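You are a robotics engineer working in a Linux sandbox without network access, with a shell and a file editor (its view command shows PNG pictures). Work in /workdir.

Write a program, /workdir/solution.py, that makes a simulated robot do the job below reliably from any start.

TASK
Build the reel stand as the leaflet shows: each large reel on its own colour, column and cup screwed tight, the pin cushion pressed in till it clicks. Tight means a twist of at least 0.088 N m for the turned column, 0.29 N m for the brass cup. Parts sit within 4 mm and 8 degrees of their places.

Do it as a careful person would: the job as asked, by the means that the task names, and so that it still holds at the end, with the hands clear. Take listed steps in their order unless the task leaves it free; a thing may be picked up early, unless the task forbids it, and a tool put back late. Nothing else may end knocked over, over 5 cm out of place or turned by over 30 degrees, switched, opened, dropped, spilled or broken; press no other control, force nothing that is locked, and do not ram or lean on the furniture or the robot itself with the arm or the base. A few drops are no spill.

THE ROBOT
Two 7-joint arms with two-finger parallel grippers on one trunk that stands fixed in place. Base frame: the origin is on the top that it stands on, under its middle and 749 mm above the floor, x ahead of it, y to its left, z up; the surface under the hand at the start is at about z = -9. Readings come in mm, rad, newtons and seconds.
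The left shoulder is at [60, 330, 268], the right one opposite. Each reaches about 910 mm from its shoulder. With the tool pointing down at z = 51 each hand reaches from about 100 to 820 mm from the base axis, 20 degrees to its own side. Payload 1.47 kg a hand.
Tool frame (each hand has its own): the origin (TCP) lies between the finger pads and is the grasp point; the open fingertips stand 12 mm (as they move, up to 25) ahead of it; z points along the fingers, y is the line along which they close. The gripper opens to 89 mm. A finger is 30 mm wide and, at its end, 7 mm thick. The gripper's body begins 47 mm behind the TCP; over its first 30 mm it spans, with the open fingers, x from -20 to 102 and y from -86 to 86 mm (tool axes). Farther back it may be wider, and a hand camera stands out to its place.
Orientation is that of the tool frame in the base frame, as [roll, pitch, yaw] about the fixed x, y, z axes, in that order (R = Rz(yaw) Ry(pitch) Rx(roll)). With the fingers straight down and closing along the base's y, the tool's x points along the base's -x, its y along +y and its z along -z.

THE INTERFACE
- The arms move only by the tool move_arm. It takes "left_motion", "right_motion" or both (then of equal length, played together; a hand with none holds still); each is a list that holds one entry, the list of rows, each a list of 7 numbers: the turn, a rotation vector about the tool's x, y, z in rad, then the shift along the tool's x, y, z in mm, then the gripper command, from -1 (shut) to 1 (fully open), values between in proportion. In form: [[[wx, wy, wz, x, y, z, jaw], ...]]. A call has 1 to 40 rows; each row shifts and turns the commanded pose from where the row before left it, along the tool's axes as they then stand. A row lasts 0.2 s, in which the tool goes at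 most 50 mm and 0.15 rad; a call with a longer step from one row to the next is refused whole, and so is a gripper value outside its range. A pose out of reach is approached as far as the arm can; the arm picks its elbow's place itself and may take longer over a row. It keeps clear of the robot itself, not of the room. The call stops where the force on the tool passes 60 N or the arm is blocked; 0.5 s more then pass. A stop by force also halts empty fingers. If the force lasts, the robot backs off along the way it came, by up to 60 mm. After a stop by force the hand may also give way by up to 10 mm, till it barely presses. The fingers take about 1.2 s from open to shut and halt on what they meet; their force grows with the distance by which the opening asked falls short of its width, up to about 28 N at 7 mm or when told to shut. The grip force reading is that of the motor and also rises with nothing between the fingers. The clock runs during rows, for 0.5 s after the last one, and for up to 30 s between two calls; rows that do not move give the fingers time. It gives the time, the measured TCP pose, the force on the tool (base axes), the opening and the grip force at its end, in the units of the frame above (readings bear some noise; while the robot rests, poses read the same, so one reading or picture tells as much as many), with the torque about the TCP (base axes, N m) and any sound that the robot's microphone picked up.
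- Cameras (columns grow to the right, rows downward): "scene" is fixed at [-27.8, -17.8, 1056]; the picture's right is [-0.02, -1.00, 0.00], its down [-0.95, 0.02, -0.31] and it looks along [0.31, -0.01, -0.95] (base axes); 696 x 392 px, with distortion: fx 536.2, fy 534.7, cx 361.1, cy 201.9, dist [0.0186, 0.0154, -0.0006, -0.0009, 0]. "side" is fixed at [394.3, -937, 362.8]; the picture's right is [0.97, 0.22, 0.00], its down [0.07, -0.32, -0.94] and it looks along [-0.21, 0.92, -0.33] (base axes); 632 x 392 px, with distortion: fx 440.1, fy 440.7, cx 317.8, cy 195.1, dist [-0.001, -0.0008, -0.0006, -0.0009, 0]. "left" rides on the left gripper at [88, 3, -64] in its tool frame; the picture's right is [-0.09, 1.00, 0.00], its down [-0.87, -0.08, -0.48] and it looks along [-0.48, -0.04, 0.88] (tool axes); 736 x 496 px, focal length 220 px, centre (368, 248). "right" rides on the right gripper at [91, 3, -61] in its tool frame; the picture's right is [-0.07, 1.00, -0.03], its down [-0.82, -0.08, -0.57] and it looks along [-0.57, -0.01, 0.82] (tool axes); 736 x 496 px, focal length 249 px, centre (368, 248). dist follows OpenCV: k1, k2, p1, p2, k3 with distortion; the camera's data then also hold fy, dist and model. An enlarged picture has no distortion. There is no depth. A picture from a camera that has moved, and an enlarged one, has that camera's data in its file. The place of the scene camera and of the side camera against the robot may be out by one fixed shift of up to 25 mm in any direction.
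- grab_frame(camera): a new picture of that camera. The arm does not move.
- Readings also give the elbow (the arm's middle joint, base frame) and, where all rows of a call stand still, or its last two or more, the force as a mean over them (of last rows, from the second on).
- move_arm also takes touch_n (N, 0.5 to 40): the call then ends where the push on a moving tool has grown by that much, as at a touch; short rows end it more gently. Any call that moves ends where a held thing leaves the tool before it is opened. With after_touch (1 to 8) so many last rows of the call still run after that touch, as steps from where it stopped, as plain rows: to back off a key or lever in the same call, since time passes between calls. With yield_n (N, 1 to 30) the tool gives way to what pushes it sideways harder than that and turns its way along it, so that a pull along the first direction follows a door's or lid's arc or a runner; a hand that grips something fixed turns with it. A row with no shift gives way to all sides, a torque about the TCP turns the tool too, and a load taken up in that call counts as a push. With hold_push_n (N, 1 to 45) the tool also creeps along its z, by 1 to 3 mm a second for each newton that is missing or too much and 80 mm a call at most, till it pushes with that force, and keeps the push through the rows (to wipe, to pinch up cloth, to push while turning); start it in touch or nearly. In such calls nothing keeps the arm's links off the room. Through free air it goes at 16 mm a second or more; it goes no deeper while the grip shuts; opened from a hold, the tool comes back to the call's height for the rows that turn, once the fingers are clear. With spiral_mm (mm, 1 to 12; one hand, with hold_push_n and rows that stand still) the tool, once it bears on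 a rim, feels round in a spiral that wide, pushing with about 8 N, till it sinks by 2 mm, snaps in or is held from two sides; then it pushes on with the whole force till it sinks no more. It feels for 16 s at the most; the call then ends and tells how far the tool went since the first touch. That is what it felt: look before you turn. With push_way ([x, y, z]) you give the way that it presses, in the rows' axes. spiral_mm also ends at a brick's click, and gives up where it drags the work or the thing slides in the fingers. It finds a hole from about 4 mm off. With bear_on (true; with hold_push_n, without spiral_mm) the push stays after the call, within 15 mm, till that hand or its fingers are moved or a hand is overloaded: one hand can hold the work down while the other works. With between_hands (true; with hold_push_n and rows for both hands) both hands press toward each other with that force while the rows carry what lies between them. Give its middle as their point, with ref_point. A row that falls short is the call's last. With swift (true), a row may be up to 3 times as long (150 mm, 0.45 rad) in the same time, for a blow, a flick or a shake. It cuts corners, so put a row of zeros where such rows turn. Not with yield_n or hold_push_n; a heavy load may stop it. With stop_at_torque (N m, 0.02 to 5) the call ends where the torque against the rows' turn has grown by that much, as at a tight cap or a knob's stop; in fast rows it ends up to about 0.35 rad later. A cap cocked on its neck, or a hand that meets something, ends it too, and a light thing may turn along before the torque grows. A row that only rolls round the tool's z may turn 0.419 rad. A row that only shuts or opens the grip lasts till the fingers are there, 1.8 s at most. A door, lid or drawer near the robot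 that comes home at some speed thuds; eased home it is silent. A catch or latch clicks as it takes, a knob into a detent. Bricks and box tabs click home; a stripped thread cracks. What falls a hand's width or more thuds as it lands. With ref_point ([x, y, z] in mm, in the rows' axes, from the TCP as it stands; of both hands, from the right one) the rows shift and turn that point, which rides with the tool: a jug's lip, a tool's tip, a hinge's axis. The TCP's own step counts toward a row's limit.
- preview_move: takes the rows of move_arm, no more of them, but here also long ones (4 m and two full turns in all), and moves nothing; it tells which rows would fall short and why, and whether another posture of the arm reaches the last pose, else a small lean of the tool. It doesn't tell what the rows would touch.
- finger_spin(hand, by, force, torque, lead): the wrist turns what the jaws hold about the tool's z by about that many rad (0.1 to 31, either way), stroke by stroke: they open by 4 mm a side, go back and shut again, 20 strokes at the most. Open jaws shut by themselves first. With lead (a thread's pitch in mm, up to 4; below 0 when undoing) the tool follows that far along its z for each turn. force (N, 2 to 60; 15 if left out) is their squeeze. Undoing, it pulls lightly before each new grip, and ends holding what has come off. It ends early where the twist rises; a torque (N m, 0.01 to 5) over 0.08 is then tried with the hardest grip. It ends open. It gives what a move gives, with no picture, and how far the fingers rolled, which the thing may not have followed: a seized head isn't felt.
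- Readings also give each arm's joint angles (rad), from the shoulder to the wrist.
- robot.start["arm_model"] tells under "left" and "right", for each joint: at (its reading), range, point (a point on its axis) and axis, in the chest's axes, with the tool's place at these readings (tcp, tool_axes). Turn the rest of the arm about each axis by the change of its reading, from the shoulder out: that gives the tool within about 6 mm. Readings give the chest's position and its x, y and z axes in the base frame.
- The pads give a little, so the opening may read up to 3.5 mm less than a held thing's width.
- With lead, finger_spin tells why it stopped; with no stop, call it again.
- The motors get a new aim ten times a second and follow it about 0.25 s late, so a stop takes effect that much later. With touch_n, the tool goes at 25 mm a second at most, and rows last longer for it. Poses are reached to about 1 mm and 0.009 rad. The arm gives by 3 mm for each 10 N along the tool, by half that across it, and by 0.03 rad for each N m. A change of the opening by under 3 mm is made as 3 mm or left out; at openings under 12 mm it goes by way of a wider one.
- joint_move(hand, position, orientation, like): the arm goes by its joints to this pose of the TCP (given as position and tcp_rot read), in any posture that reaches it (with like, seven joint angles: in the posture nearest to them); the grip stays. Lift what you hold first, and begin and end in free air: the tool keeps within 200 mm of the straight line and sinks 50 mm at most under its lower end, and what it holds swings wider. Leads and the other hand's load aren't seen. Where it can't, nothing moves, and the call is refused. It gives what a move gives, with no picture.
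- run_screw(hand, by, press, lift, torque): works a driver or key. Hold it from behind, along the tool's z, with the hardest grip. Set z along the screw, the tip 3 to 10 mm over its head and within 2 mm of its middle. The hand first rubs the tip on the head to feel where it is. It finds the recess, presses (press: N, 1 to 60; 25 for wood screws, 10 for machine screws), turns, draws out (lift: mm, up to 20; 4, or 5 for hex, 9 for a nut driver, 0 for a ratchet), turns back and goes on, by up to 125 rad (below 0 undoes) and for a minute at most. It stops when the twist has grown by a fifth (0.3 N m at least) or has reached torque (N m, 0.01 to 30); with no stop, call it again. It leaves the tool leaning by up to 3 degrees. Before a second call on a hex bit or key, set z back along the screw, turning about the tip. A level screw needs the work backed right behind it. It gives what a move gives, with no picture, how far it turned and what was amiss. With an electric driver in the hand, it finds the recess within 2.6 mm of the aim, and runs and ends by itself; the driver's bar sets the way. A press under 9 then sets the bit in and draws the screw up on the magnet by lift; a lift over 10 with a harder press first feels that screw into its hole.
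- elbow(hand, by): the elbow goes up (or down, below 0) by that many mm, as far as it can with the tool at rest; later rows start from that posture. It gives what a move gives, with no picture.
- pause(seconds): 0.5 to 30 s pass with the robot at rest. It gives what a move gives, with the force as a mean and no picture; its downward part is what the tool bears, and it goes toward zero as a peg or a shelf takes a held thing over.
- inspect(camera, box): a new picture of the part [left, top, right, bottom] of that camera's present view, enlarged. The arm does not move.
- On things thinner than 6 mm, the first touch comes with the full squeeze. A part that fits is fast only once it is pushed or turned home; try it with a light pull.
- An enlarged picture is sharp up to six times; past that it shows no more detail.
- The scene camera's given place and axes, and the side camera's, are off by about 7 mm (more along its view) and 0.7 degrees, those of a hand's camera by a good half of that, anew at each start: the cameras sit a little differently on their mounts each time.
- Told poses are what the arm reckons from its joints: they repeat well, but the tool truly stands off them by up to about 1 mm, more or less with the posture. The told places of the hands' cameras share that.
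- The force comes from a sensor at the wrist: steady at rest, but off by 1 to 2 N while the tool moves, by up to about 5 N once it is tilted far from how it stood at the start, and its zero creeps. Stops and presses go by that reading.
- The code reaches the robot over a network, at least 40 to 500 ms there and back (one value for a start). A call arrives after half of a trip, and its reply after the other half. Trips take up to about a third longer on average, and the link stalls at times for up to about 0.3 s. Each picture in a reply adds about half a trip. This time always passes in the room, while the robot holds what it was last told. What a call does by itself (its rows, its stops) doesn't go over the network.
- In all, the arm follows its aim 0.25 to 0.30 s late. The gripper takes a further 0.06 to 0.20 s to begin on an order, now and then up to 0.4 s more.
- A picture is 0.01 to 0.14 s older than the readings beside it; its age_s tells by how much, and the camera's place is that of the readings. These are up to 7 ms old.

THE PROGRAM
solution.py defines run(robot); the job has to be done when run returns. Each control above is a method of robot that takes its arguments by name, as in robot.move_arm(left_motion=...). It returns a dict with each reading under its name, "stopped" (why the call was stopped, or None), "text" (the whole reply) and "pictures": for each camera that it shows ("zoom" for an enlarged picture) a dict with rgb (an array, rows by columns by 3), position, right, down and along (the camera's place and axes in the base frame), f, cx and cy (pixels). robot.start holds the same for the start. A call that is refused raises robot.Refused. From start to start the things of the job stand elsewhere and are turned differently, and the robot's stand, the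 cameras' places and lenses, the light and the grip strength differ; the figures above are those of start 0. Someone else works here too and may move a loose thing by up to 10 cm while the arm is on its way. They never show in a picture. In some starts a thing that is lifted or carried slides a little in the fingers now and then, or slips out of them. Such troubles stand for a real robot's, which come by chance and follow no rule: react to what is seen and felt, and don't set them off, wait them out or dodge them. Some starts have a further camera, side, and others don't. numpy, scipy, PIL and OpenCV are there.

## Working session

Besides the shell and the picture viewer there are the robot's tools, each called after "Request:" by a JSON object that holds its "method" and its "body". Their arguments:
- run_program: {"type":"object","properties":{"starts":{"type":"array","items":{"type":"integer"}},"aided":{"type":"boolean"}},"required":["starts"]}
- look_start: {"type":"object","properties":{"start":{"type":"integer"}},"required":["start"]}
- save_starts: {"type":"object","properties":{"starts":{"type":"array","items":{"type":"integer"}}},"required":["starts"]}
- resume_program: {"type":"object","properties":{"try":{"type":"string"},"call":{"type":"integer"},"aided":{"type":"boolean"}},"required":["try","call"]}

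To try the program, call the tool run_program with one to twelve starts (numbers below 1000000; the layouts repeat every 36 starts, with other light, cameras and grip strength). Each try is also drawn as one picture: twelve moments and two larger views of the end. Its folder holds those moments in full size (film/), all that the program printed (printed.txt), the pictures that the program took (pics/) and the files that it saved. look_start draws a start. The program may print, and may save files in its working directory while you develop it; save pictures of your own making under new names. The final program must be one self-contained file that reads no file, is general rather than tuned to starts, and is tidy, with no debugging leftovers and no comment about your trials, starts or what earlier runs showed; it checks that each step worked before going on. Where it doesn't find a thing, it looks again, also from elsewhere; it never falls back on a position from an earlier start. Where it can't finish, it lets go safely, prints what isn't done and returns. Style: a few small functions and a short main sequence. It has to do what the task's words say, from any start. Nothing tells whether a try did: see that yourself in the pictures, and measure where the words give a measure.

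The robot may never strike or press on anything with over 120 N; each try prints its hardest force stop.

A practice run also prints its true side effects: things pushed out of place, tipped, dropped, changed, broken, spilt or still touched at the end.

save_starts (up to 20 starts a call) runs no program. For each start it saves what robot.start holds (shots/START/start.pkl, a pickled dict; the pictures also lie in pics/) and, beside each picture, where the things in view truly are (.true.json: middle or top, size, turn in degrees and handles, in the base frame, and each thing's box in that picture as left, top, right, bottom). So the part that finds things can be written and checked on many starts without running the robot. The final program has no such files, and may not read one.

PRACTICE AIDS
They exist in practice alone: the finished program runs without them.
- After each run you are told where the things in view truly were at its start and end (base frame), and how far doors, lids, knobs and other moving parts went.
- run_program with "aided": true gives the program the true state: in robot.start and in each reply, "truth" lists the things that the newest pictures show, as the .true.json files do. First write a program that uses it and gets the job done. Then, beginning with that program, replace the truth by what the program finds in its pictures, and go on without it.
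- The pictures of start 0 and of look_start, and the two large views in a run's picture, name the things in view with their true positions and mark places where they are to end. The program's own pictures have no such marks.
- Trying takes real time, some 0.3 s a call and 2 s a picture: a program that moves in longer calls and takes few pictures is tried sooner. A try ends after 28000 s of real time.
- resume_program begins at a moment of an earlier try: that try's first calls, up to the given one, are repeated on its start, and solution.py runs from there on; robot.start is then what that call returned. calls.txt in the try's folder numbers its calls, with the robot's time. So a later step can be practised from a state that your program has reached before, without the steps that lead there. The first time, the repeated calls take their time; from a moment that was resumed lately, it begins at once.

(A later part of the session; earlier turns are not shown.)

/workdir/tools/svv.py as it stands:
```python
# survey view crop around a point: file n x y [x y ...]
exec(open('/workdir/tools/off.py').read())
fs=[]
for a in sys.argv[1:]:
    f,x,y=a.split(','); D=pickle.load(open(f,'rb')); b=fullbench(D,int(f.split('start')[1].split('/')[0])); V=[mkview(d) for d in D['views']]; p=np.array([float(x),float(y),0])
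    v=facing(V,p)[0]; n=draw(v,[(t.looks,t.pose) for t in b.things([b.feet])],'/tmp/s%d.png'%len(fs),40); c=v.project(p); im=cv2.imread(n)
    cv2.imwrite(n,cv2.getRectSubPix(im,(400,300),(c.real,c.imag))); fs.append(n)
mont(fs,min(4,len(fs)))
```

Request:
{"method": "run_program", "body": {"starts": [148,158,159,160,161,162,163,164,165,166], "aided": true}}

```text
start 148: the program ran to its end; ended at 1870 s after 1161 calls; force stops 0; side effects: none; picture: runs/024_start148/film.png
truly, at the start (base frame, mm): reel stand base middle [182.0, 133.0, 23.0], turned 154.0 degrees; large red reel middle [72.0, -71.0, 18.0], turned 32.0 degrees; large yellow reel middle [151.0, 518.0, 18.0], turned 35.0 degrees; large green reel middle [386.0, -205.0, 18.0], turned 32.0 degrees; large blue reel middle [121.0, -123.0, 18.0], turned 95.0 degrees; large pink reel middle [446.0, 376.0, 18.0], turned 145.0 degrees; upper tier middle [308.0, -117.0, 9.0], turned -82.0 degrees; brass pin middle [241.0, 451.0, 23.0], turned 50.0 degrees; small white reel middle [345.0, 190.0, 10.0], turned -152.0 degrees; brass pin middle [235.0, 415.0, 23.0], turned 82.0 degrees; small white reel middle [92.0, 251.0, 10.0], turned -77.0 degrees; brass pin middle [228.0, 379.0, 23.0], turned -73.0 degrees; small white reel middle [360.0, 61.0, 10.0], turned 10.0 degrees; brass pin middle [222.0, 343.0, 23.0], turned -156.0 degrees; small white reel middle [258.0, -209.0, 10.0], turned -100.0 degrees; turned column middle [417.0, -96.0, 10.0], turned -87.0 degrees
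truly, at the end (base frame, mm): reel stand base middle [182.0, 133.0, 23.0], turned 154.0 degrees; large red reel middle [209.0, 188.0, 36.0], turned -46.0 degrees; large yellow reel middle [139.0, 175.0, 36.0], turned -74.0 degrees; large green reel middle [128.0, 105.0, 36.0], turned 128.0 degrees; large blue reel middle [193.0, 74.0, 36.0], turned 105.0 degrees; large pink reel middle [242.0, 126.0, 36.0], turned 91.0 degrees; upper tier middle [183.0, 133.0, 101.0], turned -112.0 degrees; brass pin middle [224.0, 117.0, 112.0], turned 80.0 degrees; small white reel middle [345.0, 190.0, 10.0], turned -152.0 degrees; brass pin middle [166.0, 92.0, 112.0], turned -142.0 degrees; small white reel middle [91.0, 251.0, 10.0], turned -86.0 degrees; brass pin middle [141.0, 150.0, 112.0], turned -75.0 degrees; small white reel middle [360.0, 61.0, 10.0], turned 10.0 degrees; brass pin middle [199.0, 174.0, 112.0], turned 124.0 degrees; small white reel middle [258.0, -209.0, 10.0], turned -100.0 degrees; turned column middle [182.0, 133.0, 70.0], turned -167.0 degrees
column: no hand can get at the column
column: no hand can get at the column
column: no hand can get at the column
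column: no hand can get at the column
large reel: dropped for practice
large reel: the fingers were held up on their way
cup: dropped for practice
small reel: no hand can get at the small reel
small reel: no hand can get at the small reel
small reel: no hand can get at the small reel
small reel: no hand can get at the small reel
small reel: no hand can get at the small reel
small reel: no hand can get at the small reel
small reel: no hand can get at the small reel
Stopped, as the small reel could not be fitted. Not done: small reel, small reel, small reel, small reel, cushion.

start 158: the program ran to its end; ended at 1102 s after 596 calls; force stops 0; side effects: none; picture: runs/024_start158/film.png
truly, at the start (base frame, mm): reel stand base middle [289.0, -27.0, 21.0], turned -101.0 degrees; large red reel middle [158.0, 91.0, 16.0], turned -169.0 degrees; large yellow reel middle [425.0, -140.0, 16.0], turned -100.0 degrees; large green reel middle [440.0, 294.0, 16.0], turned -111.0 degrees; large blue reel middle [385.0, -386.0, 16.0], turned -171.0 degrees; large pink reel middle [429.0, 56.0, 16.0], turned 121.0 degrees; upper tier middle [203.0, -220.0, 8.0], turned -28.0 degrees; brass pin middle [370.0, -195.0, 21.0], turned -11.0 degrees; small white reel middle [366.0, 368.0, 9.0], turned -87.0 degrees; brass pin middle [380.0, -230.0, 21.0], turned 10.0 degrees; small white reel middle [368.0, 204.0, 9.0], turned 133.0 degrees; brass pin middle [391.0, -265.0, 21.0], turned -130.0 degrees; small white reel middle [495.0, 216.0, 9.0], turned -65.0 degrees; brass pin middle [402.0, -300.0, 21.0], turned -27.0 degrees; small white reel middle [448.0, -385.0, 9.0], turned 90.0 degrees; turned column middle [217.0, 229.0, 9.0], turned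 -137.0 degrees
truly, at the end (base frame, mm): reel stand base middle [288.0, -28.0, 21.0], turned -105.0 degrees; large red reel middle [230.0, -12.0, 34.0], turned 95.0 degrees; large yellow reel middle [255.0, -79.0, 34.0], turned -114.0 degrees; large green reel middle [326.0, -75.0, 34.0], turned -153.0 degrees; large blue reel middle [503.0, -224.0, 10.0], turned 129.0 degrees; large pink reel middle [429.0, 56.0, 16.0], turned 121.0 degrees; upper tier middle [203.0, -220.0, 8.0], turned -28.0 degrees; brass pin middle [370.0, -195.0, 21.0], turned -11.0 degrees; small white reel middle [366.0, 368.0, 9.0], turned -87.0 degrees; brass pin middle [380.0, -230.0, 21.0], turned 10.0 degrees; small white reel middle [368.0, 204.0, 9.0], turned 133.0 degrees; brass pin middle [391.0, -265.0, 21.0], turned -130.0 degrees; small white reel middle [495.0, 216.0, 9.0], turned -65.0 degrees; brass pin middle [402.0, -300.0, 21.0], turned -20.0 degrees; small white reel middle [448.0, -385.0, 9.0], turned 90.0 degrees; turned column middle [288.0, -28.0, 68.0], turned 98.0 degrees
column: dropped for practice
large reel: dropped for practice
large reel: no hand can get at the large reel
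large reel: no hand can get at the large reel
large reel: no hand can get at the large reel
large reel: no hand can get at the large reel
large reel: no hand can get at the large reel
large reel: no hand can get at the large reel
Stopped, as the large reel could not be fitted. Not done: large reel, large reel, tier, cup, pin, pin, pin, pin, small reel, small reel, small reel, small reel, cushion.

start 159: the program ran to its end; ended at 1056 s after 664 calls; force stops 0; side effects: none; picture: runs/024_start159/film.png
truly, at the start (base frame, mm): reel stand base middle [349.0, 55.0, 26.0], turned -102.0 degrees; large red reel middle [473.0, 337.0, 22.0], turned -58.0 degrees; large yellow reel middle [504.0, 19.0, 22.0], turned 17.0 degrees; large green reel middle [174.0, 202.0, 22.0], turned 57.0 degrees; large blue reel middle [218.0, 380.0, 22.0], turned -164.0 degrees; large pink reel middle [360.0, -356.0, 22.0], turned 32.0 degrees; upper tier middle [312.0, -129.0, 14.0], turned 8.0 degrees; brass pin middle [447.0, -114.0, 26.0], turned -65.0 degrees; small white reel middle [480.0, 283.0, 15.0], turned -115.0 degrees; brass pin middle [439.0, -149.0, 26.0], turned 23.0 degrees; small white reel middle [131.0, -192.0, 15.0], turned 19.0 degrees; brass pin middle [432.0, -183.0, 26.0], turned 141.0 degrees; small white reel middle [372.0, 358.0, 15.0], turned 91.0 degrees; brass pin middle [424.0, -218.0, 26.0], turned 38.0 degrees; small white reel middle [362.0, -263.0, 15.0], turned -18.0 degrees; turned column middle [179.0, 73.0, 15.0], turned 141.0 degrees
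truly, at the end (base frame, mm): reel stand base middle [349.0, 55.0, 26.0], turned -102.0 degrees; large red reel middle [291.0, 68.0, 39.0], turned -16.0 degrees; large yellow reel middle [319.0, 4.0, 39.0], turned 111.0 degrees; large green reel middle [388.0, 11.0, 39.0], turned 62.0 degrees; large blue reel middle [403.0, 79.0, 39.0], turned -123.0 degrees; large pink reel middle [343.0, 115.0, 39.0], turned 84.0 degrees; upper tier middle [348.0, 55.0, 103.0], turned -12.0 degrees; brass pin middle [447.0, -114.0, 26.0], turned -65.0 degrees; small white reel middle [515.0, 268.0, 15.0], turned -124.0 degrees; brass pin middle [439.0, -149.0, 26.0], turned 23.0 degrees; small white reel middle [131.0, -192.0, 15.0], turned 19.0 degrees; brass pin middle [432.0, -183.0, 26.0], turned 141.0 degrees; small white reel middle [372.0, 358.0, 15.0], turned 91.0 degrees; brass pin middle [424.0, -218.0, 26.0], turned 38.0 degrees; small white reel middle [362.0, -263.0, 15.0], turned -18.0 degrees; turned column middle [349.0, 55.0, 72.0], turned 124.0 degrees
large reel: dropped for practice
cup: dropped for practice
cup: no hand can get at the cup
cup: no hand can get at the cup
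cup: no hand can get at the cup
cup: no hand can get at the cup
cup: no hand can get at the cup
cup: no hand can get at the cup
Stopped, as the cup could not be fitted. Not done: cup, pin, pin, pin, pin, small reel, small reel, small reel, small reel, cushion.

start 160: the program ran to its end; ended at 1763 s after 1067 calls; force stops 0; side effects: none; picture: runs/024_start160/film.png
truly, at the start (base frame, mm): reel stand base middle [253.0, -68.0, 24.0], turned -169.0 degrees; large red reel middle [326.0, 141.0, 19.0], turned -47.0 degrees; large yellow reel middle [512.0, -308.0, 19.0], turned 76.0 degrees; large green reel middle [198.0, -378.0, 19.0], turned -157.0 degrees; large blue reel middle [334.0, 245.0, 19.0], turned 18.0 degrees; large pink reel middle [406.0, 254.0, 19.0], turned -16.0 degrees; upper tier middle [229.0, -262.0, 11.0], turned -47.0 degrees; brass pin middle [428.0, -241.0, 24.0], turned 66.0 degrees; small white reel middle [332.0, -456.0, 12.0], turned 177.0 degrees; brass pin middle [437.0, -277.0, 24.0], turned 136.0 degrees; small white reel middle [269.0, 81.0, 12.0], turned -89.0 degrees; brass pin middle [447.0, -312.0, 24.0], turned 13.0 degrees; small white reel middle [421.0, -24.0, 12.0], turned 107.0 degrees; brass pin middle [456.0, -348.0, 24.0], turned 92.0 degrees; small white reel middle [459.0, 107.0, 12.0], turned -13.0 degrees; turned column middle [133.0, 152.0, 12.0], turned -178.0 degrees
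truly, at the end (base frame, mm): reel stand base middle [254.0, -68.0, 24.0], turned -169.0 degrees; large red reel middle [242.0, -8.0, 37.0], turned -62.0 degrees; large yellow reel middle [192.0, -61.0, 37.0], turned 119.0 degrees; large green reel middle [229.0, -124.0, 37.0], turned 73.0 degrees; large blue reel middle [299.0, -109.0, 37.0], turned -55.0 degrees; large pink reel middle [308.0, -38.0, 37.0], turned -145.0 degrees; upper tier middle [254.0, -69.0, 103.0], turned 26.0 degrees; brass pin middle [405.0, 273.0, 19.0], turned 102.0 degrees; small white reel middle [332.0, -456.0, 12.0], turned 177.0 degrees; brass pin middle [391.0, -235.0, 19.0], turned 103.0 degrees; small white reel middle [269.0, 81.0, 12.0], turned -89.0 degrees; brass pin middle [446.0, -310.0, 24.0], turned 13.0 degrees; small white reel middle [421.0, -24.0, 12.0], turned 107.0 degrees; brass pin middle [455.0, -346.0, 24.0], turned 92.0 degrees; small white reel middle [459.0, 107.0, 12.0], turned -13.0 degrees; turned column middle [254.0, -68.0, 71.0], turned 61.0 degrees
column: dropped for practice
large reel: dropped for practice
large reel: stopped (left hand): the held thing left the tool; the commanded pose is now the measured one
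tier: dropped for practice
cup: dropped for practice
pin: the pin does not go home
pin: dropped for practice
pin: the pin is not where it was seen
pin: no hand can get at the pin
pin: no hand can get at the pin
pin: no hand can get at the pin
pin: no hand can get at the pin
Stopped, as the pin could not be fitted. Not done: pin, pin, pin, pin, small reel, small reel, small reel, small reel, cushion.

start 161: the program ran to its end; ended at 1518 s after 943 calls; force stops 0; side effects: none; picture: runs/024_start161/film.png
truly, at the start (base frame, mm): reel stand base middle [327.0, 17.0, 20.0], turned -96.0 degrees; large red reel middle [202.0, 315.0, 15.0], turned 163.0 degrees; large yellow reel middle [387.0, 324.0, 15.0], turned -171.0 degrees; large green reel middle [484.0, -409.0, 15.0], turned 0.0 degrees; large blue reel middle [380.0, -139.0, 15.0], turned 144.0 degrees; large pink reel middle [255.0, 153.0, 15.0], turned 139.0 degrees; upper tier middle [257.0, -217.0, 7.0], turned -103.0 degrees; brass pin middle [464.0, -173.0, 20.0], turned 73.0 degrees; small white reel middle [149.0, 74.0, 8.0], turned 55.0 degrees; brass pin middle [457.0, -209.0, 20.0], turned -3.0 degrees; small white reel middle [339.0, -450.0, 8.0], turned 46.0 degrees; brass pin middle [450.0, -245.0, 20.0], turned -103.0 degrees; small white reel middle [421.0, 199.0, 8.0], turned -84.0 degrees; brass pin middle [442.0, -281.0, 20.0], turned 19.0 degrees; small white reel middle [123.0, 126.0, 8.0], turned -61.0 degrees; turned column middle [307.0, 219.0, 8.0], turned -26.0 degrees
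truly, at the end (base frame, mm): reel stand base middle [328.0, 17.0, 20.0], turned -96.0 degrees; large red reel middle [267.0, 23.0, 33.0], turned -80.0 degrees; large yellow reel middle [304.0, -39.0, 33.0], turned 105.0 degrees; large green reel middle [374.0, -22.0, 33.0], turned 46.0 degrees; large blue reel middle [381.0, 48.0, 33.0], turned 158.0 degrees; upper tier middle [329.0, 17.0, 98.0], turned -96.0 degrees; brass pin middle [285.0, 22.0, 109.0], turned 110.0 degrees; small white reel middle [285.0, 23.0, 114.0], turned 105.0 degrees; brass pin middle [324.0, -27.0, 109.0], turned 85.0 degrees; small white reel middle [333.0, 60.0, 114.0], turned 66.0 degrees; brass pin middle [373.0, 13.0, 109.0], turned -116.0 degrees; small white reel middle [374.0, 13.0, 114.0], turned -48.0 degrees; brass pin middle [333.0, 61.0, 109.0], turned 96.0 degrees; small white reel middle [325.0, -26.0, 114.0], turned -44.0 degrees; turned column middle [328.0, 17.0, 67.0], turned -157.0 degrees; brass cup middle [328.0, 17.0, 127.0], turned -112.0 degrees
large reel: dropped for practice
tier: dropped for practice
small reel: dropped for practice
The reel stand is built.

start 162: the program ran to its end; ended at 572 s after 287 calls; force stops 0; side effects: none; picture: runs/024_start162/film.png
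truly, at the start (base frame, mm): reel stand base middle [246.0, 176.0, 24.0], turned -88.0 degrees; large red reel middle [384.0, 418.0, 19.0], turned -30.0 degrees; large yellow reel middle [417.0, 306.0, 19.0], turned -87.0 degrees; large green reel middle [175.0, 313.0, 19.0], turned -89.0 degrees; large blue reel middle [73.0, 208.0, 19.0], turned -7.0 degrees; large pink reel middle [192.0, 434.0, 19.0], turned 128.0 degrees; upper tier middle [268.0, -5.0, 11.0], turned -66.0 degrees; brass pin middle [404.0, 50.0, 24.0], turned 70.0 degrees; small white reel middle [556.0, -163.0, 12.0], turned -154.0 degrees; brass pin middle [411.0, 15.0, 24.0], turned 26.0 degrees; small white reel middle [271.0, -192.0, 12.0], turned 129.0 degrees; brass pin middle [418.0, -21.0, 24.0], turned -105.0 degrees; small white reel middle [361.0, 133.0, 12.0], turned -166.0 degrees; brass pin middle [424.0, -57.0, 24.0], turned -63.0 degrees; small white reel middle [411.0, -275.0, 12.0], turned 68.0 degrees; turned column middle [271.0, 380.0, 12.0], turned 48.0 degrees
truly, at the end (base frame, mm): reel stand base middle [246.0, 176.0, 24.0], turned -88.0 degrees; large red reel middle [384.0, 418.0, 19.0], turned -30.0 degrees; large yellow reel middle [417.0, 306.0, 19.0], turned -87.0 degrees; large green reel middle [175.0, 313.0, 19.0], turned -89.0 degrees; large blue reel middle [73.0, 208.0, 19.0], turned -7.0 degrees; large pink reel middle [192.0, 434.0, 19.0], turned 128.0 degrees; upper tier middle [268.0, -5.0, 11.0], turned -66.0 degrees; brass pin middle [404.0, 50.0, 24.0], turned 70.0 degrees; small white reel middle [556.0, -163.0, 12.0], turned -154.0 degrees; brass pin middle [411.0, 15.0, 24.0], turned 26.0 degrees; small white reel middle [271.0, -192.0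, 12.0], turned 129.0 degrees; brass pin middle [418.0, -21.0, 24.0], turned -105.0 degrees; small white reel middle [361.0, 133.0, 12.0], turned -166.0 degrees; brass pin middle [424.0, -57.0, 24.0], turned -63.0 degrees; small white reel middle [411.0, -275.0, 12.0], turned 68.0 degrees; turned column middle [271.0, 380.0, 12.0], turned 48.0 degrees
column: no hand can get at the column
column: no hand can get at the column
column: no hand can get at the column
column: no hand can get at the column
column: no hand can get at the column
column: no hand can get at the column
column: no hand can get at the column
Stopped, as the column could not be fitted. Not done: column, large reel, large reel, large reel, large reel, large reel, tier, cup, pin, pin, pin, pin, small reel, small reel, small reel, small reel, cushion.

start 163: the program ran to its end; ended at 1243 s after 830 calls; force stops 0; side effects: none; picture: runs/024_start163/film.png
truly, at the start (base frame, mm): reel stand base middle [214.0, 42.0, 27.0], turned 107.0 degrees; large red reel middle [368.0, -260.0, 22.0], turned -54.0 degrees; large yellow reel middle [106.0, 230.0, 22.0], turned 59.0 degrees; large green reel middle [441.0, 126.0, 22.0], turned -160.0 degrees; large blue reel middle [489.0, 272.0, 22.0], turned -93.0 degrees; large pink reel middle [437.0, 376.0, 22.0], turned 24.0 degrees; upper tier middle [258.0, -153.0, 14.0], turned 145.0 degrees; brass pin middle [249.0, 394.0, 27.0], turned 166.0 degrees; small white reel middle [215.0, 256.0, 15.0], turned 135.0 degrees; brass pin middle [211.0, 394.0, 27.0], turned 71.0 degrees; small white reel middle [475.0, -237.0, 15.0], turned 83.0 degrees; brass pin middle [173.0, 394.0, 27.0], turned 49.0 degrees; small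 white reel middle [476.0, -10.0, 15.0], turned -101.0 degrees; brass pin middle [135.0, 394.0, 27.0], turned 115.0 degrees; small white reel middle [326.0, 377.0, 15.0], turned 57.0 degrees; turned column middle [400.0, -124.0, 15.0], turned 99.0 degrees
truly, at the end (base frame, mm): reel stand base middle [211.0, 35.0, 27.0], turned 107.0 degrees; large red reel middle [271.0, 53.0, 41.0], turned 15.0 degrees; large yellow reel middle [211.0, 98.0, 41.0], turned 154.0 degrees; large green reel middle [151.0, 56.0, 41.0], turned -89.0 degrees; large blue reel middle [173.0, -16.0, 41.0], turned -114.0 degrees; large pink reel middle [247.0, -17.0, 41.0], turned -74.0 degrees; upper tier middle [210.0, 36.0, 109.0], turned 108.0 degrees; brass pin middle [249.0, 394.0, 27.0], turned 166.0 degrees; small white reel middle [215.0, 256.0, 15.0], turned 135.0 degrees; brass pin middle [211.0, 394.0, 27.0], turned 71.0 degrees; small white reel middle [475.0, -237.0, 15.0], turned 83.0 degrees; brass pin middle [173.0, 394.0, 27.0], turned 49.0 degrees; small white reel middle [476.0, -10.0, 15.0], turned -101.0 degrees; brass pin middle [135.0, 394.0, 27.0], turned 115.0 degrees; small white reel middle [326.0, 377.0, 15.0], turned 57.0 degrees; turned column middle [211.0, 35.0, 76.0], turned 153.0 degrees
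column: the views of the base do not agree
large reel: dropped for practice
cup: dropped for practice
cup: the cup does not go home
cup: the base is not to be seen
cup: the base is not to be seen
cup: the base is not to be seen
cup: the cup does not go home
cup: the base is not to be seen
Stopped, as the cup could not be fitted. Not done: cup, pin, pin, pin, pin, small reel, small reel, small reel, small reel, cushion.

start 164: the program ran to its end; ended at 594 s after 321 calls; force stops 0; side effects: none; picture: runs/024_start164/film.png
truly, at the start (base frame, mm): reel stand base middle [193.0, 145.0, 21.0], turned -166.0 degrees; large red reel middle [42.0, 231.0, 16.0], turned 137.0 degrees; large yellow reel middle [16.0, 79.0, 16.0], turned 127.0 degrees; large green reel middle [326.0, 40.0, 16.0], turned 148.0 degrees; large blue reel middle [346.0, 206.0, 16.0], turned 175.0 degrees; large pink reel middle [359.0, 432.0, 16.0], turned -146.0 degrees; upper tier middle [125.0, -99.0, 9.0], turned 75.0 degrees; brass pin middle [301.0, -34.0, 21.0], turned -53.0 degrees; small white reel middle [328.0, 157.0, 10.0], turned -159.0 degrees; brass pin middle [299.0, -68.0, 21.0], turned -74.0 degrees; small white reel middle [151.0, -318.0, 10.0], turned 117.0 degrees; brass pin middle [297.0, -101.0, 21.0], turned -22.0 degrees; small white reel middle [226.0, -19.0, 10.0], turned -128.0 degrees; brass pin middle [294.0, -134.0, 21.0], turned -136.0 degrees; small white reel middle [442.0, 327.0, 10.0], turned -124.0 degrees; turned column middle [348.0, 307.0, 10.0], turned -68.0 degrees
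truly, at the end (base frame, mm): reel stand base middle [193.0, 145.0, 21.0], turned -166.0 degrees; large red reel middle [42.0, 231.0, 16.0], turned 137.0 degrees; large yellow reel middle [16.0, 79.0, 16.0], turned 127.0 degrees; large green reel middle [327.0, 40.0, 16.0], turned 148.0 degrees; large blue reel middle [346.0, 206.0, 16.0], turned 175.0 degrees; large pink reel middle [359.0, 432.0, 16.0], turned -146.0 degrees; upper tier middle [125.0, -99.0, 9.0], turned 75.0 degrees; brass pin middle [300.0, -36.0, 21.0], turned -60.0 degrees; small white reel middle [328.0, 157.0, 10.0], turned -159.0 degrees; brass pin middle [298.0, -68.0, 21.0], turned -74.0 degrees; small white reel middle [151.0, -318.0, 10.0], turned 117.0 degrees; brass pin middle [296.0, -102.0, 21.0], turned -22.0 degrees; small white reel middle [226.0, -19.0, 10.0], turned -128.0 degrees; brass pin middle [294.0, -135.0, 21.0], turned -136.0 degrees; small white reel middle [442.0, 327.0, 10.0], turned -124.0 degrees; turned column middle [414.0, -19.0, 10.0], turned 172.0 degrees
column: dropped for practice
column: no hand can get at the column
column: no hand can get at the column
column: no hand can get at the column
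column: no hand can get at the column
column: no hand can get at the column
column: no hand can get at the column
Stopped, as the column could not be fitted. Not done: column, large reel, large reel, large reel, large reel, large reel, tier, cup, pin, pin, pin, pin, small reel, small reel, small reel, small reel, cushion.

start 165: the program ran to its end; ended at 1780 s after 1183 calls; force stops 0; side effects: none; picture: runs/024_start165/film.png
truly, at the start (base frame, mm): reel stand base middle [308.0, -32.0, 19.0], turned -92.0 degrees; large red reel middle [242.0, 359.0, 14.0], turned 99.0 degrees; large yellow reel middle [110.0, 41.0, 14.0], turned 38.0 degrees; large green reel middle [62.0, 188.0, 14.0], turned -53.0 degrees; large blue reel middle [242.0, 168.0, 14.0], turned 68.0 degrees; large pink reel middle [457.0, -375.0, 14.0], turned 109.0 degrees; upper tier middle [310.0, -244.0, 6.0], turned -77.0 degrees; brass pin middle [416.0, -149.0, 19.0], turned 156.0 degrees; small white reel middle [352.0, -432.0, 7.0], turned -90.0 degrees; brass pin middle [416.0, -187.0, 19.0], turned -15.0 degrees; small white reel middle [192.0, -466.0, 7.0], turned 16.0 degrees; brass pin middle [416.0, -225.0, 19.0], turned 50.0 degrees; small white reel middle [361.0, 223.0, 7.0], turned 37.0 degrees; brass pin middle [416.0, -263.0, 19.0], turned -14.0 degrees; small white reel middle [126.0, -171.0, 7.0], turned -47.0 degrees; turned column middle [475.0, -188.0, 7.0], turned 83.0 degrees
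truly, at the end (base frame, mm): reel stand base middle [310.0, -32.0, 19.0], turned -92.0 degrees; large red reel middle [246.0, -31.0, 33.0], turned 89.0 degrees; large yellow reel middle [288.0, -91.0, 33.0], turned 37.0 degrees; large green reel middle [359.0, -71.0, 33.0], turned -79.0 degrees; large blue reel middle [362.0, 4.0, 33.0], turned 77.0 degrees; large pink reel middle [292.0, 29.0, 33.0], turned -141.0 degrees; upper tier middle [310.0, -32.0, 101.0], turned -2.0 degrees; brass pin middle [263.0, -30.0, 113.0], turned 136.0 degrees; small white reel middle [356.0, -34.0, 118.0], turned -140.0 degrees; brass pin middle [308.0, -79.0, 113.0], turned 53.0 degrees; small white reel middle [255.0, -647.0, 3.0], turned -176.0 degrees; brass pin middle [357.0, -34.0, 113.0], turned 26.0 degrees; small white reel middle [308.0, -79.0, 118.0], turned -1.0 degrees; brass pin middle [312.0, 14.0, 113.0], turned 55.0 degrees; small white reel middle [265.0, -30.0, 118.0], turned 28.0 degrees; turned column middle [310.0, -32.0, 68.0], turned 179.0 degrees
large reel: dropped for practice
large reel: no hand can get at the large reel's place
large reel: the fingers did not get hold
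small reel: stopped in row 6 (right hand): the held thing left the tool; the commanded pose is now the measured one
small reel: dropped for practice
small reel: the small reel is not where it was seen
small reel: the small reel is not where it was seen
small reel: the small reel is not where it was seen
small reel: the small reel is not to be seen
small reel: the small reel is not to be seen
Stopped, as the small reel could not be fitted. Not done: small reel, cushion.

start 166: the program ran to its end; ended at 1639 s after 1146 calls; force stops 0; side effects: none; picture: runs/024_start166/film.png
truly, at the start (base frame, mm): reel stand base middle [272.0, -41.0, 20.0], turned -73.0 degrees; large red reel middle [274.0, -399.0, 15.0], turned 114.0 degrees; large yellow reel middle [105.0, 235.0, 15.0], turned 58.0 degrees; large green reel middle [481.0, -254.0, 15.0], turned -66.0 degrees; large blue reel middle [376.0, 96.0, 15.0], turned 153.0 degrees; large pink reel middle [67.0, 137.0, 15.0], turned -81.0 degrees; upper tier middle [228.0, -234.0, 6.0], turned -163.0 degrees; brass pin middle [424.0, -145.0, 20.0], turned -96.0 degrees; small white reel middle [346.0, -228.0, 7.0], turned -87.0 degrees; brass pin middle [420.0, -182.0, 20.0], turned 101.0 degrees; small white reel middle [422.0, -420.0, 7.0], turned -160.0 degrees; brass pin middle [416.0, -220.0, 20.0], turned -105.0 degrees; small white reel middle [510.0, 99.0, 7.0], turned 12.0 degrees; brass pin middle [412.0, -257.0, 20.0], turned 31.0 degrees; small white reel middle [316.0, 332.0, 7.0], turned -89.0 degrees; turned column middle [295.0, 221.0, 7.0], turned -148.0 degrees
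truly, at the end (base frame, mm): reel stand base middle [272.0, -40.0, 20.0], turned -73.0 degrees; large red reel middle [213.0, -58.0, 33.0], turned -36.0 degrees; large yellow reel middle [271.0, -102.0, 33.0], turned 60.0 degrees; large green reel middle [332.0, -60.0, 33.0], turned -28.0 degrees; large blue reel middle [309.0, 10.0, 33.0], turned 77.0 degrees; large pink reel middle [235.0, 11.0, 33.0], turned -44.0 degrees; upper tier middle [271.0, -40.0, 100.0], turned -163.0 degrees; brass pin middle [227.0, -54.0, 112.0], turned -36.0 degrees; small white reel middle [228.0, -54.0, 117.0], turned -52.0 degrees; brass pin middle [284.0, -84.0, 112.0], turned 154.0 degrees; small white reel middle [258.0, 4.0, 117.0], turned -107.0 degrees; brass pin middle [315.0, -27.0, 112.0], turned -97.0 degrees; small white reel middle [284.0, -83.0, 117.0], turned 31.0 degrees; brass pin middle [258.0, 3.0, 112.0], turned 133.0 degrees; small white reel middle [314.0, -27.0, 117.0], turned -144.0 degrees; turned column middle [272.0, -40.0, 68.0], turned 54.0 degrees
large reel: dropped for practice
large reel: the fingers did not get hold
cup: dropped for practice
pin: dropped for practice
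small reel: dropped for practice
The reel stand is built.
```

```bash
cd /workdir; for n in 148 162; do echo == $n; head -40 runs/024_start$n/log.txt | cut -c1-200 | awk '{k=$0; sub(/^[0-9]+ /,"",k); if(k!=p) print; p=k}' | head -16; done
```

```text
== 148
4 PART column t 3.5 cpu 0
11   done clear_hands
87 calibrated s 183.8 [182.2 132.6  -4.9   0.    0.   64. ] mount [ 1.2 -1.4  0.2  0.2  0.3  0.1] [ 1.5 -2.5  0.3  0.2 -0.4 -0.1] res 0.83 views 12.0
87    hues [2.6 1.4 0.3 0.7 0.3] next [5.4 4.5 4.8 6.3 4.8]
87 survey base [182.5 133.4  64. ] block [231 397   5]; colum [417 -95  10]T89; large [ 72 -70  18]; large [152 519  18]; large [ 386 -205   18]; large [ 121 -123   18]; large [446 377  18]; tier [ 30
87 FAILED in hover no hand can get at the column q 0.80
93   done clear_hands
121    hues [2.4 1.7 0.4 0.5 0.3] next [5.5 4.5 4.9 6.3 4.8]
121 survey base [182.4 133.4  63.9] block [232 397   5]; colum [417 -95  10]T89; large [ 72 -70  18]; large [152 519  18]; large [ 386 -205   18]; large [ 120 -123   18]; large [446 377  18]; tier [ 3
121 FAILED in hover no hand can get at the column q 0.71
126   done clear_hands
154    hues [2.4 1.8 0.3 0.5 0.2] next [5.4 4.4 5.  6.2 4.8]
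154 survey base [182.5 133.4  63.9] block [232 397   5]; colum [417 -95  10]T89; large [ 72 -71  18]; large [152 518  18]; large [ 386 -205   18]; large [ 121 -124   18]; large [446 377  18]; tier [ 3
154 FAILED in hover no hand can get at the column q 0.39
159   done clear_hands
187    hues [2.4 1.7 0.2 0.5 0.3] next [5.4 4.4 5.  6.1 4.8]
== 162
4 PART column t 4.1 cpu 1
11   done clear_hands
85 calibrated s 182.3 [ 246.2  176.4   -3.5   -0.    -0.  -178.4] mount [-3.4  0.   2.6 -0.3 -0.  -0.2] [ 3.1  3.7  1.7 -0.2  0.2  0. ] res 0.91 views 13.0
85    hues [2.4 2.  1.1 0.4 0.6] next [4.6 4.3 4.8 6.5 5.6]
85 survey base [ 245.2  176.1 -178.4] block [414  -2   7]; colum [271 379  12]T89; large [384 417  19]; large [417 305  19]; large [174 313  19]; large [ 70 208  19]; large [192 434  19]; tier [267  -
85 FAILED in hover no hand can get at the column q 0.41
91   done clear_hands
119    hues [2.7 1.3 1.4 0.5 0.9] next [4.3 4.6 4.9 6.9 5.6]
119 survey base [ 245.6  176.4 -178.4] block [413  -3   7]; colum [271 379  12]T89; large [384 417  19]; large [416 305  19]; large [174 313  19]; large [ 71 208  19]; large [192 434  19]; tier [267  
119 FAILED in hover no hand can get at the column q 0.42
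124   done clear_hands
152    hues [2.7 1.5 1.2 0.4 0.8] next [4.4 4.6 4.8 6.7 5.6]
152 survey base [ 245.3  176.3 -178.4] block [413  -3   7]; colum [272 379  12]T89; large [384 417  19]; large [416 305  19]; large [174 313  19]; large [ 71 208  19]; large [192 434  19]; tier [267  
152 FAILED in hover no hand can get at the column q 0.00
157   done clear_hands
185    hues [2.7 1.4 1.2 0.3 0.9] next [4.3 4.6 4.8 6.6 5.6]
```

```bash
cd /workdir && for n in 148 158 159 160 162 163 164 165; do echo "== $n $(ls runs/024_start$n/sv*.pkl | wc -l)"; grep 'survey base' runs/024_start$n/log.txt | tail -2 | cut -c1-140; done
```

```text
== 148 14
1125 survey base [182.8 134.3  67.7] block [232 397   5]; small [ 90 252  10]; small [346 190  10]; small [361  61  10]; small [ 258 -210   
1157 survey base [182.9 134.   67.7] block [232 397   5]; small [ 90 252  10]; small [346 190  10]; small [361  61  10]; small [ 258 -210   
== 158 8
559 survey base [287.1 -28.7 164.5] block [ 384 -247    4]; large [ 502 -224   11]T89; large [428  55  17]; tier [ 200 -222    8]; cup [481 
591 survey base [287.4 -28.9 164.5] block [ 384 -247    4]; large [ 502 -224   11]T89; large [428  56  17]; tier [ 200 -222    8]; cup [481 
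== 159 8
626 survey base [348.1  55.1 167.9] block [ 436 -165    9]; cup [481 282  16]T60; pin [ 447 -113   26]; pin [ 439 -148   26]; pin [ 432 -183
659 survey base [348.3  55.  167.9] block [ 436 -165    9]; cup [480 282  16]T60; pin [ 447 -113   26]; pin [ 440 -148   26]; pin [ 432 -183
== 160 12
1030 survey base [254.4 -68.5  99. ] block [ 441 -292    6]; pin [ 313 -107   18]T89; pin [405 272  18]; pin [ 446 -311   24]; pin [ 454 -34
1063 survey base [254.3 -68.7 103.3] block [ 441 -292    6]; pin [ 320 -101   18]T89; pin [405 272  18]; pin [ 446 -311   24]; pin [ 455 -34
== 162 7
250 survey base [ 245.7  176.4 -178.4] block [414  -2   7]; colum [272 379  12]T89; large [384 417  19]; large [417 305  19]; large [174 313
282 survey base [ 245.5  176.3 -178.4] block [414  -3   7]; colum [271 379  12]T89; large [384 417  19]; large [417 305  19]; large [174 313
== 163 4
591 survey base [215.1  41.5  18.3] block [192 394  10]; cup [365 120  15]T180; pin [248 396  27]; pin [211 395  27]; pin [173 394  27]; pin
768 survey base [214.   41.9  18.9] block [192 394  10]; cup [397  59  19]; pin [248 395  27]; pin [211 394  27]; pin [172 394  27]; pin [13
== 164 7
283 survey base [192.9 144.9 104.1] block [297 -85   5]; colum [414 -19  10]T89; large [ 40 231  16]; large [15 79 16]; large [327  40  16];
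316 survey base [193.  145.  104.1] block [297 -85   5]; colum [414 -19  10]T89; large [ 40 231  16]; large [15 79 16]; large [327  40  16];
== 165 10
1146 survey base [311.2 -30.3 177.5] block [ 417 -206    1]; small None; cushi [116 222   6] cpu 406
1178 survey base [310.9 -31.  177.7] block [ 416 -205    1]; small None; cushi [115 222   6] cpu 438
```

```bash
cd /workdir && python3 tools/svv.py runs/024_start148/sv1.pkl,417,-95 runs/024_start162/sv1.pkl,271,379 runs/024_start164/sv7.pkl,414,-19 runs/024_start148/sv14.pkl,90,252 runs/024_start158/sv8.pkl,502,-224 runs/024_start159/sv8.pkl,480,282 runs/024_start160/sv12.pkl,320,-101 runs/024_start165/sv10.pkl,255,-600
```

```text
(no output)
```

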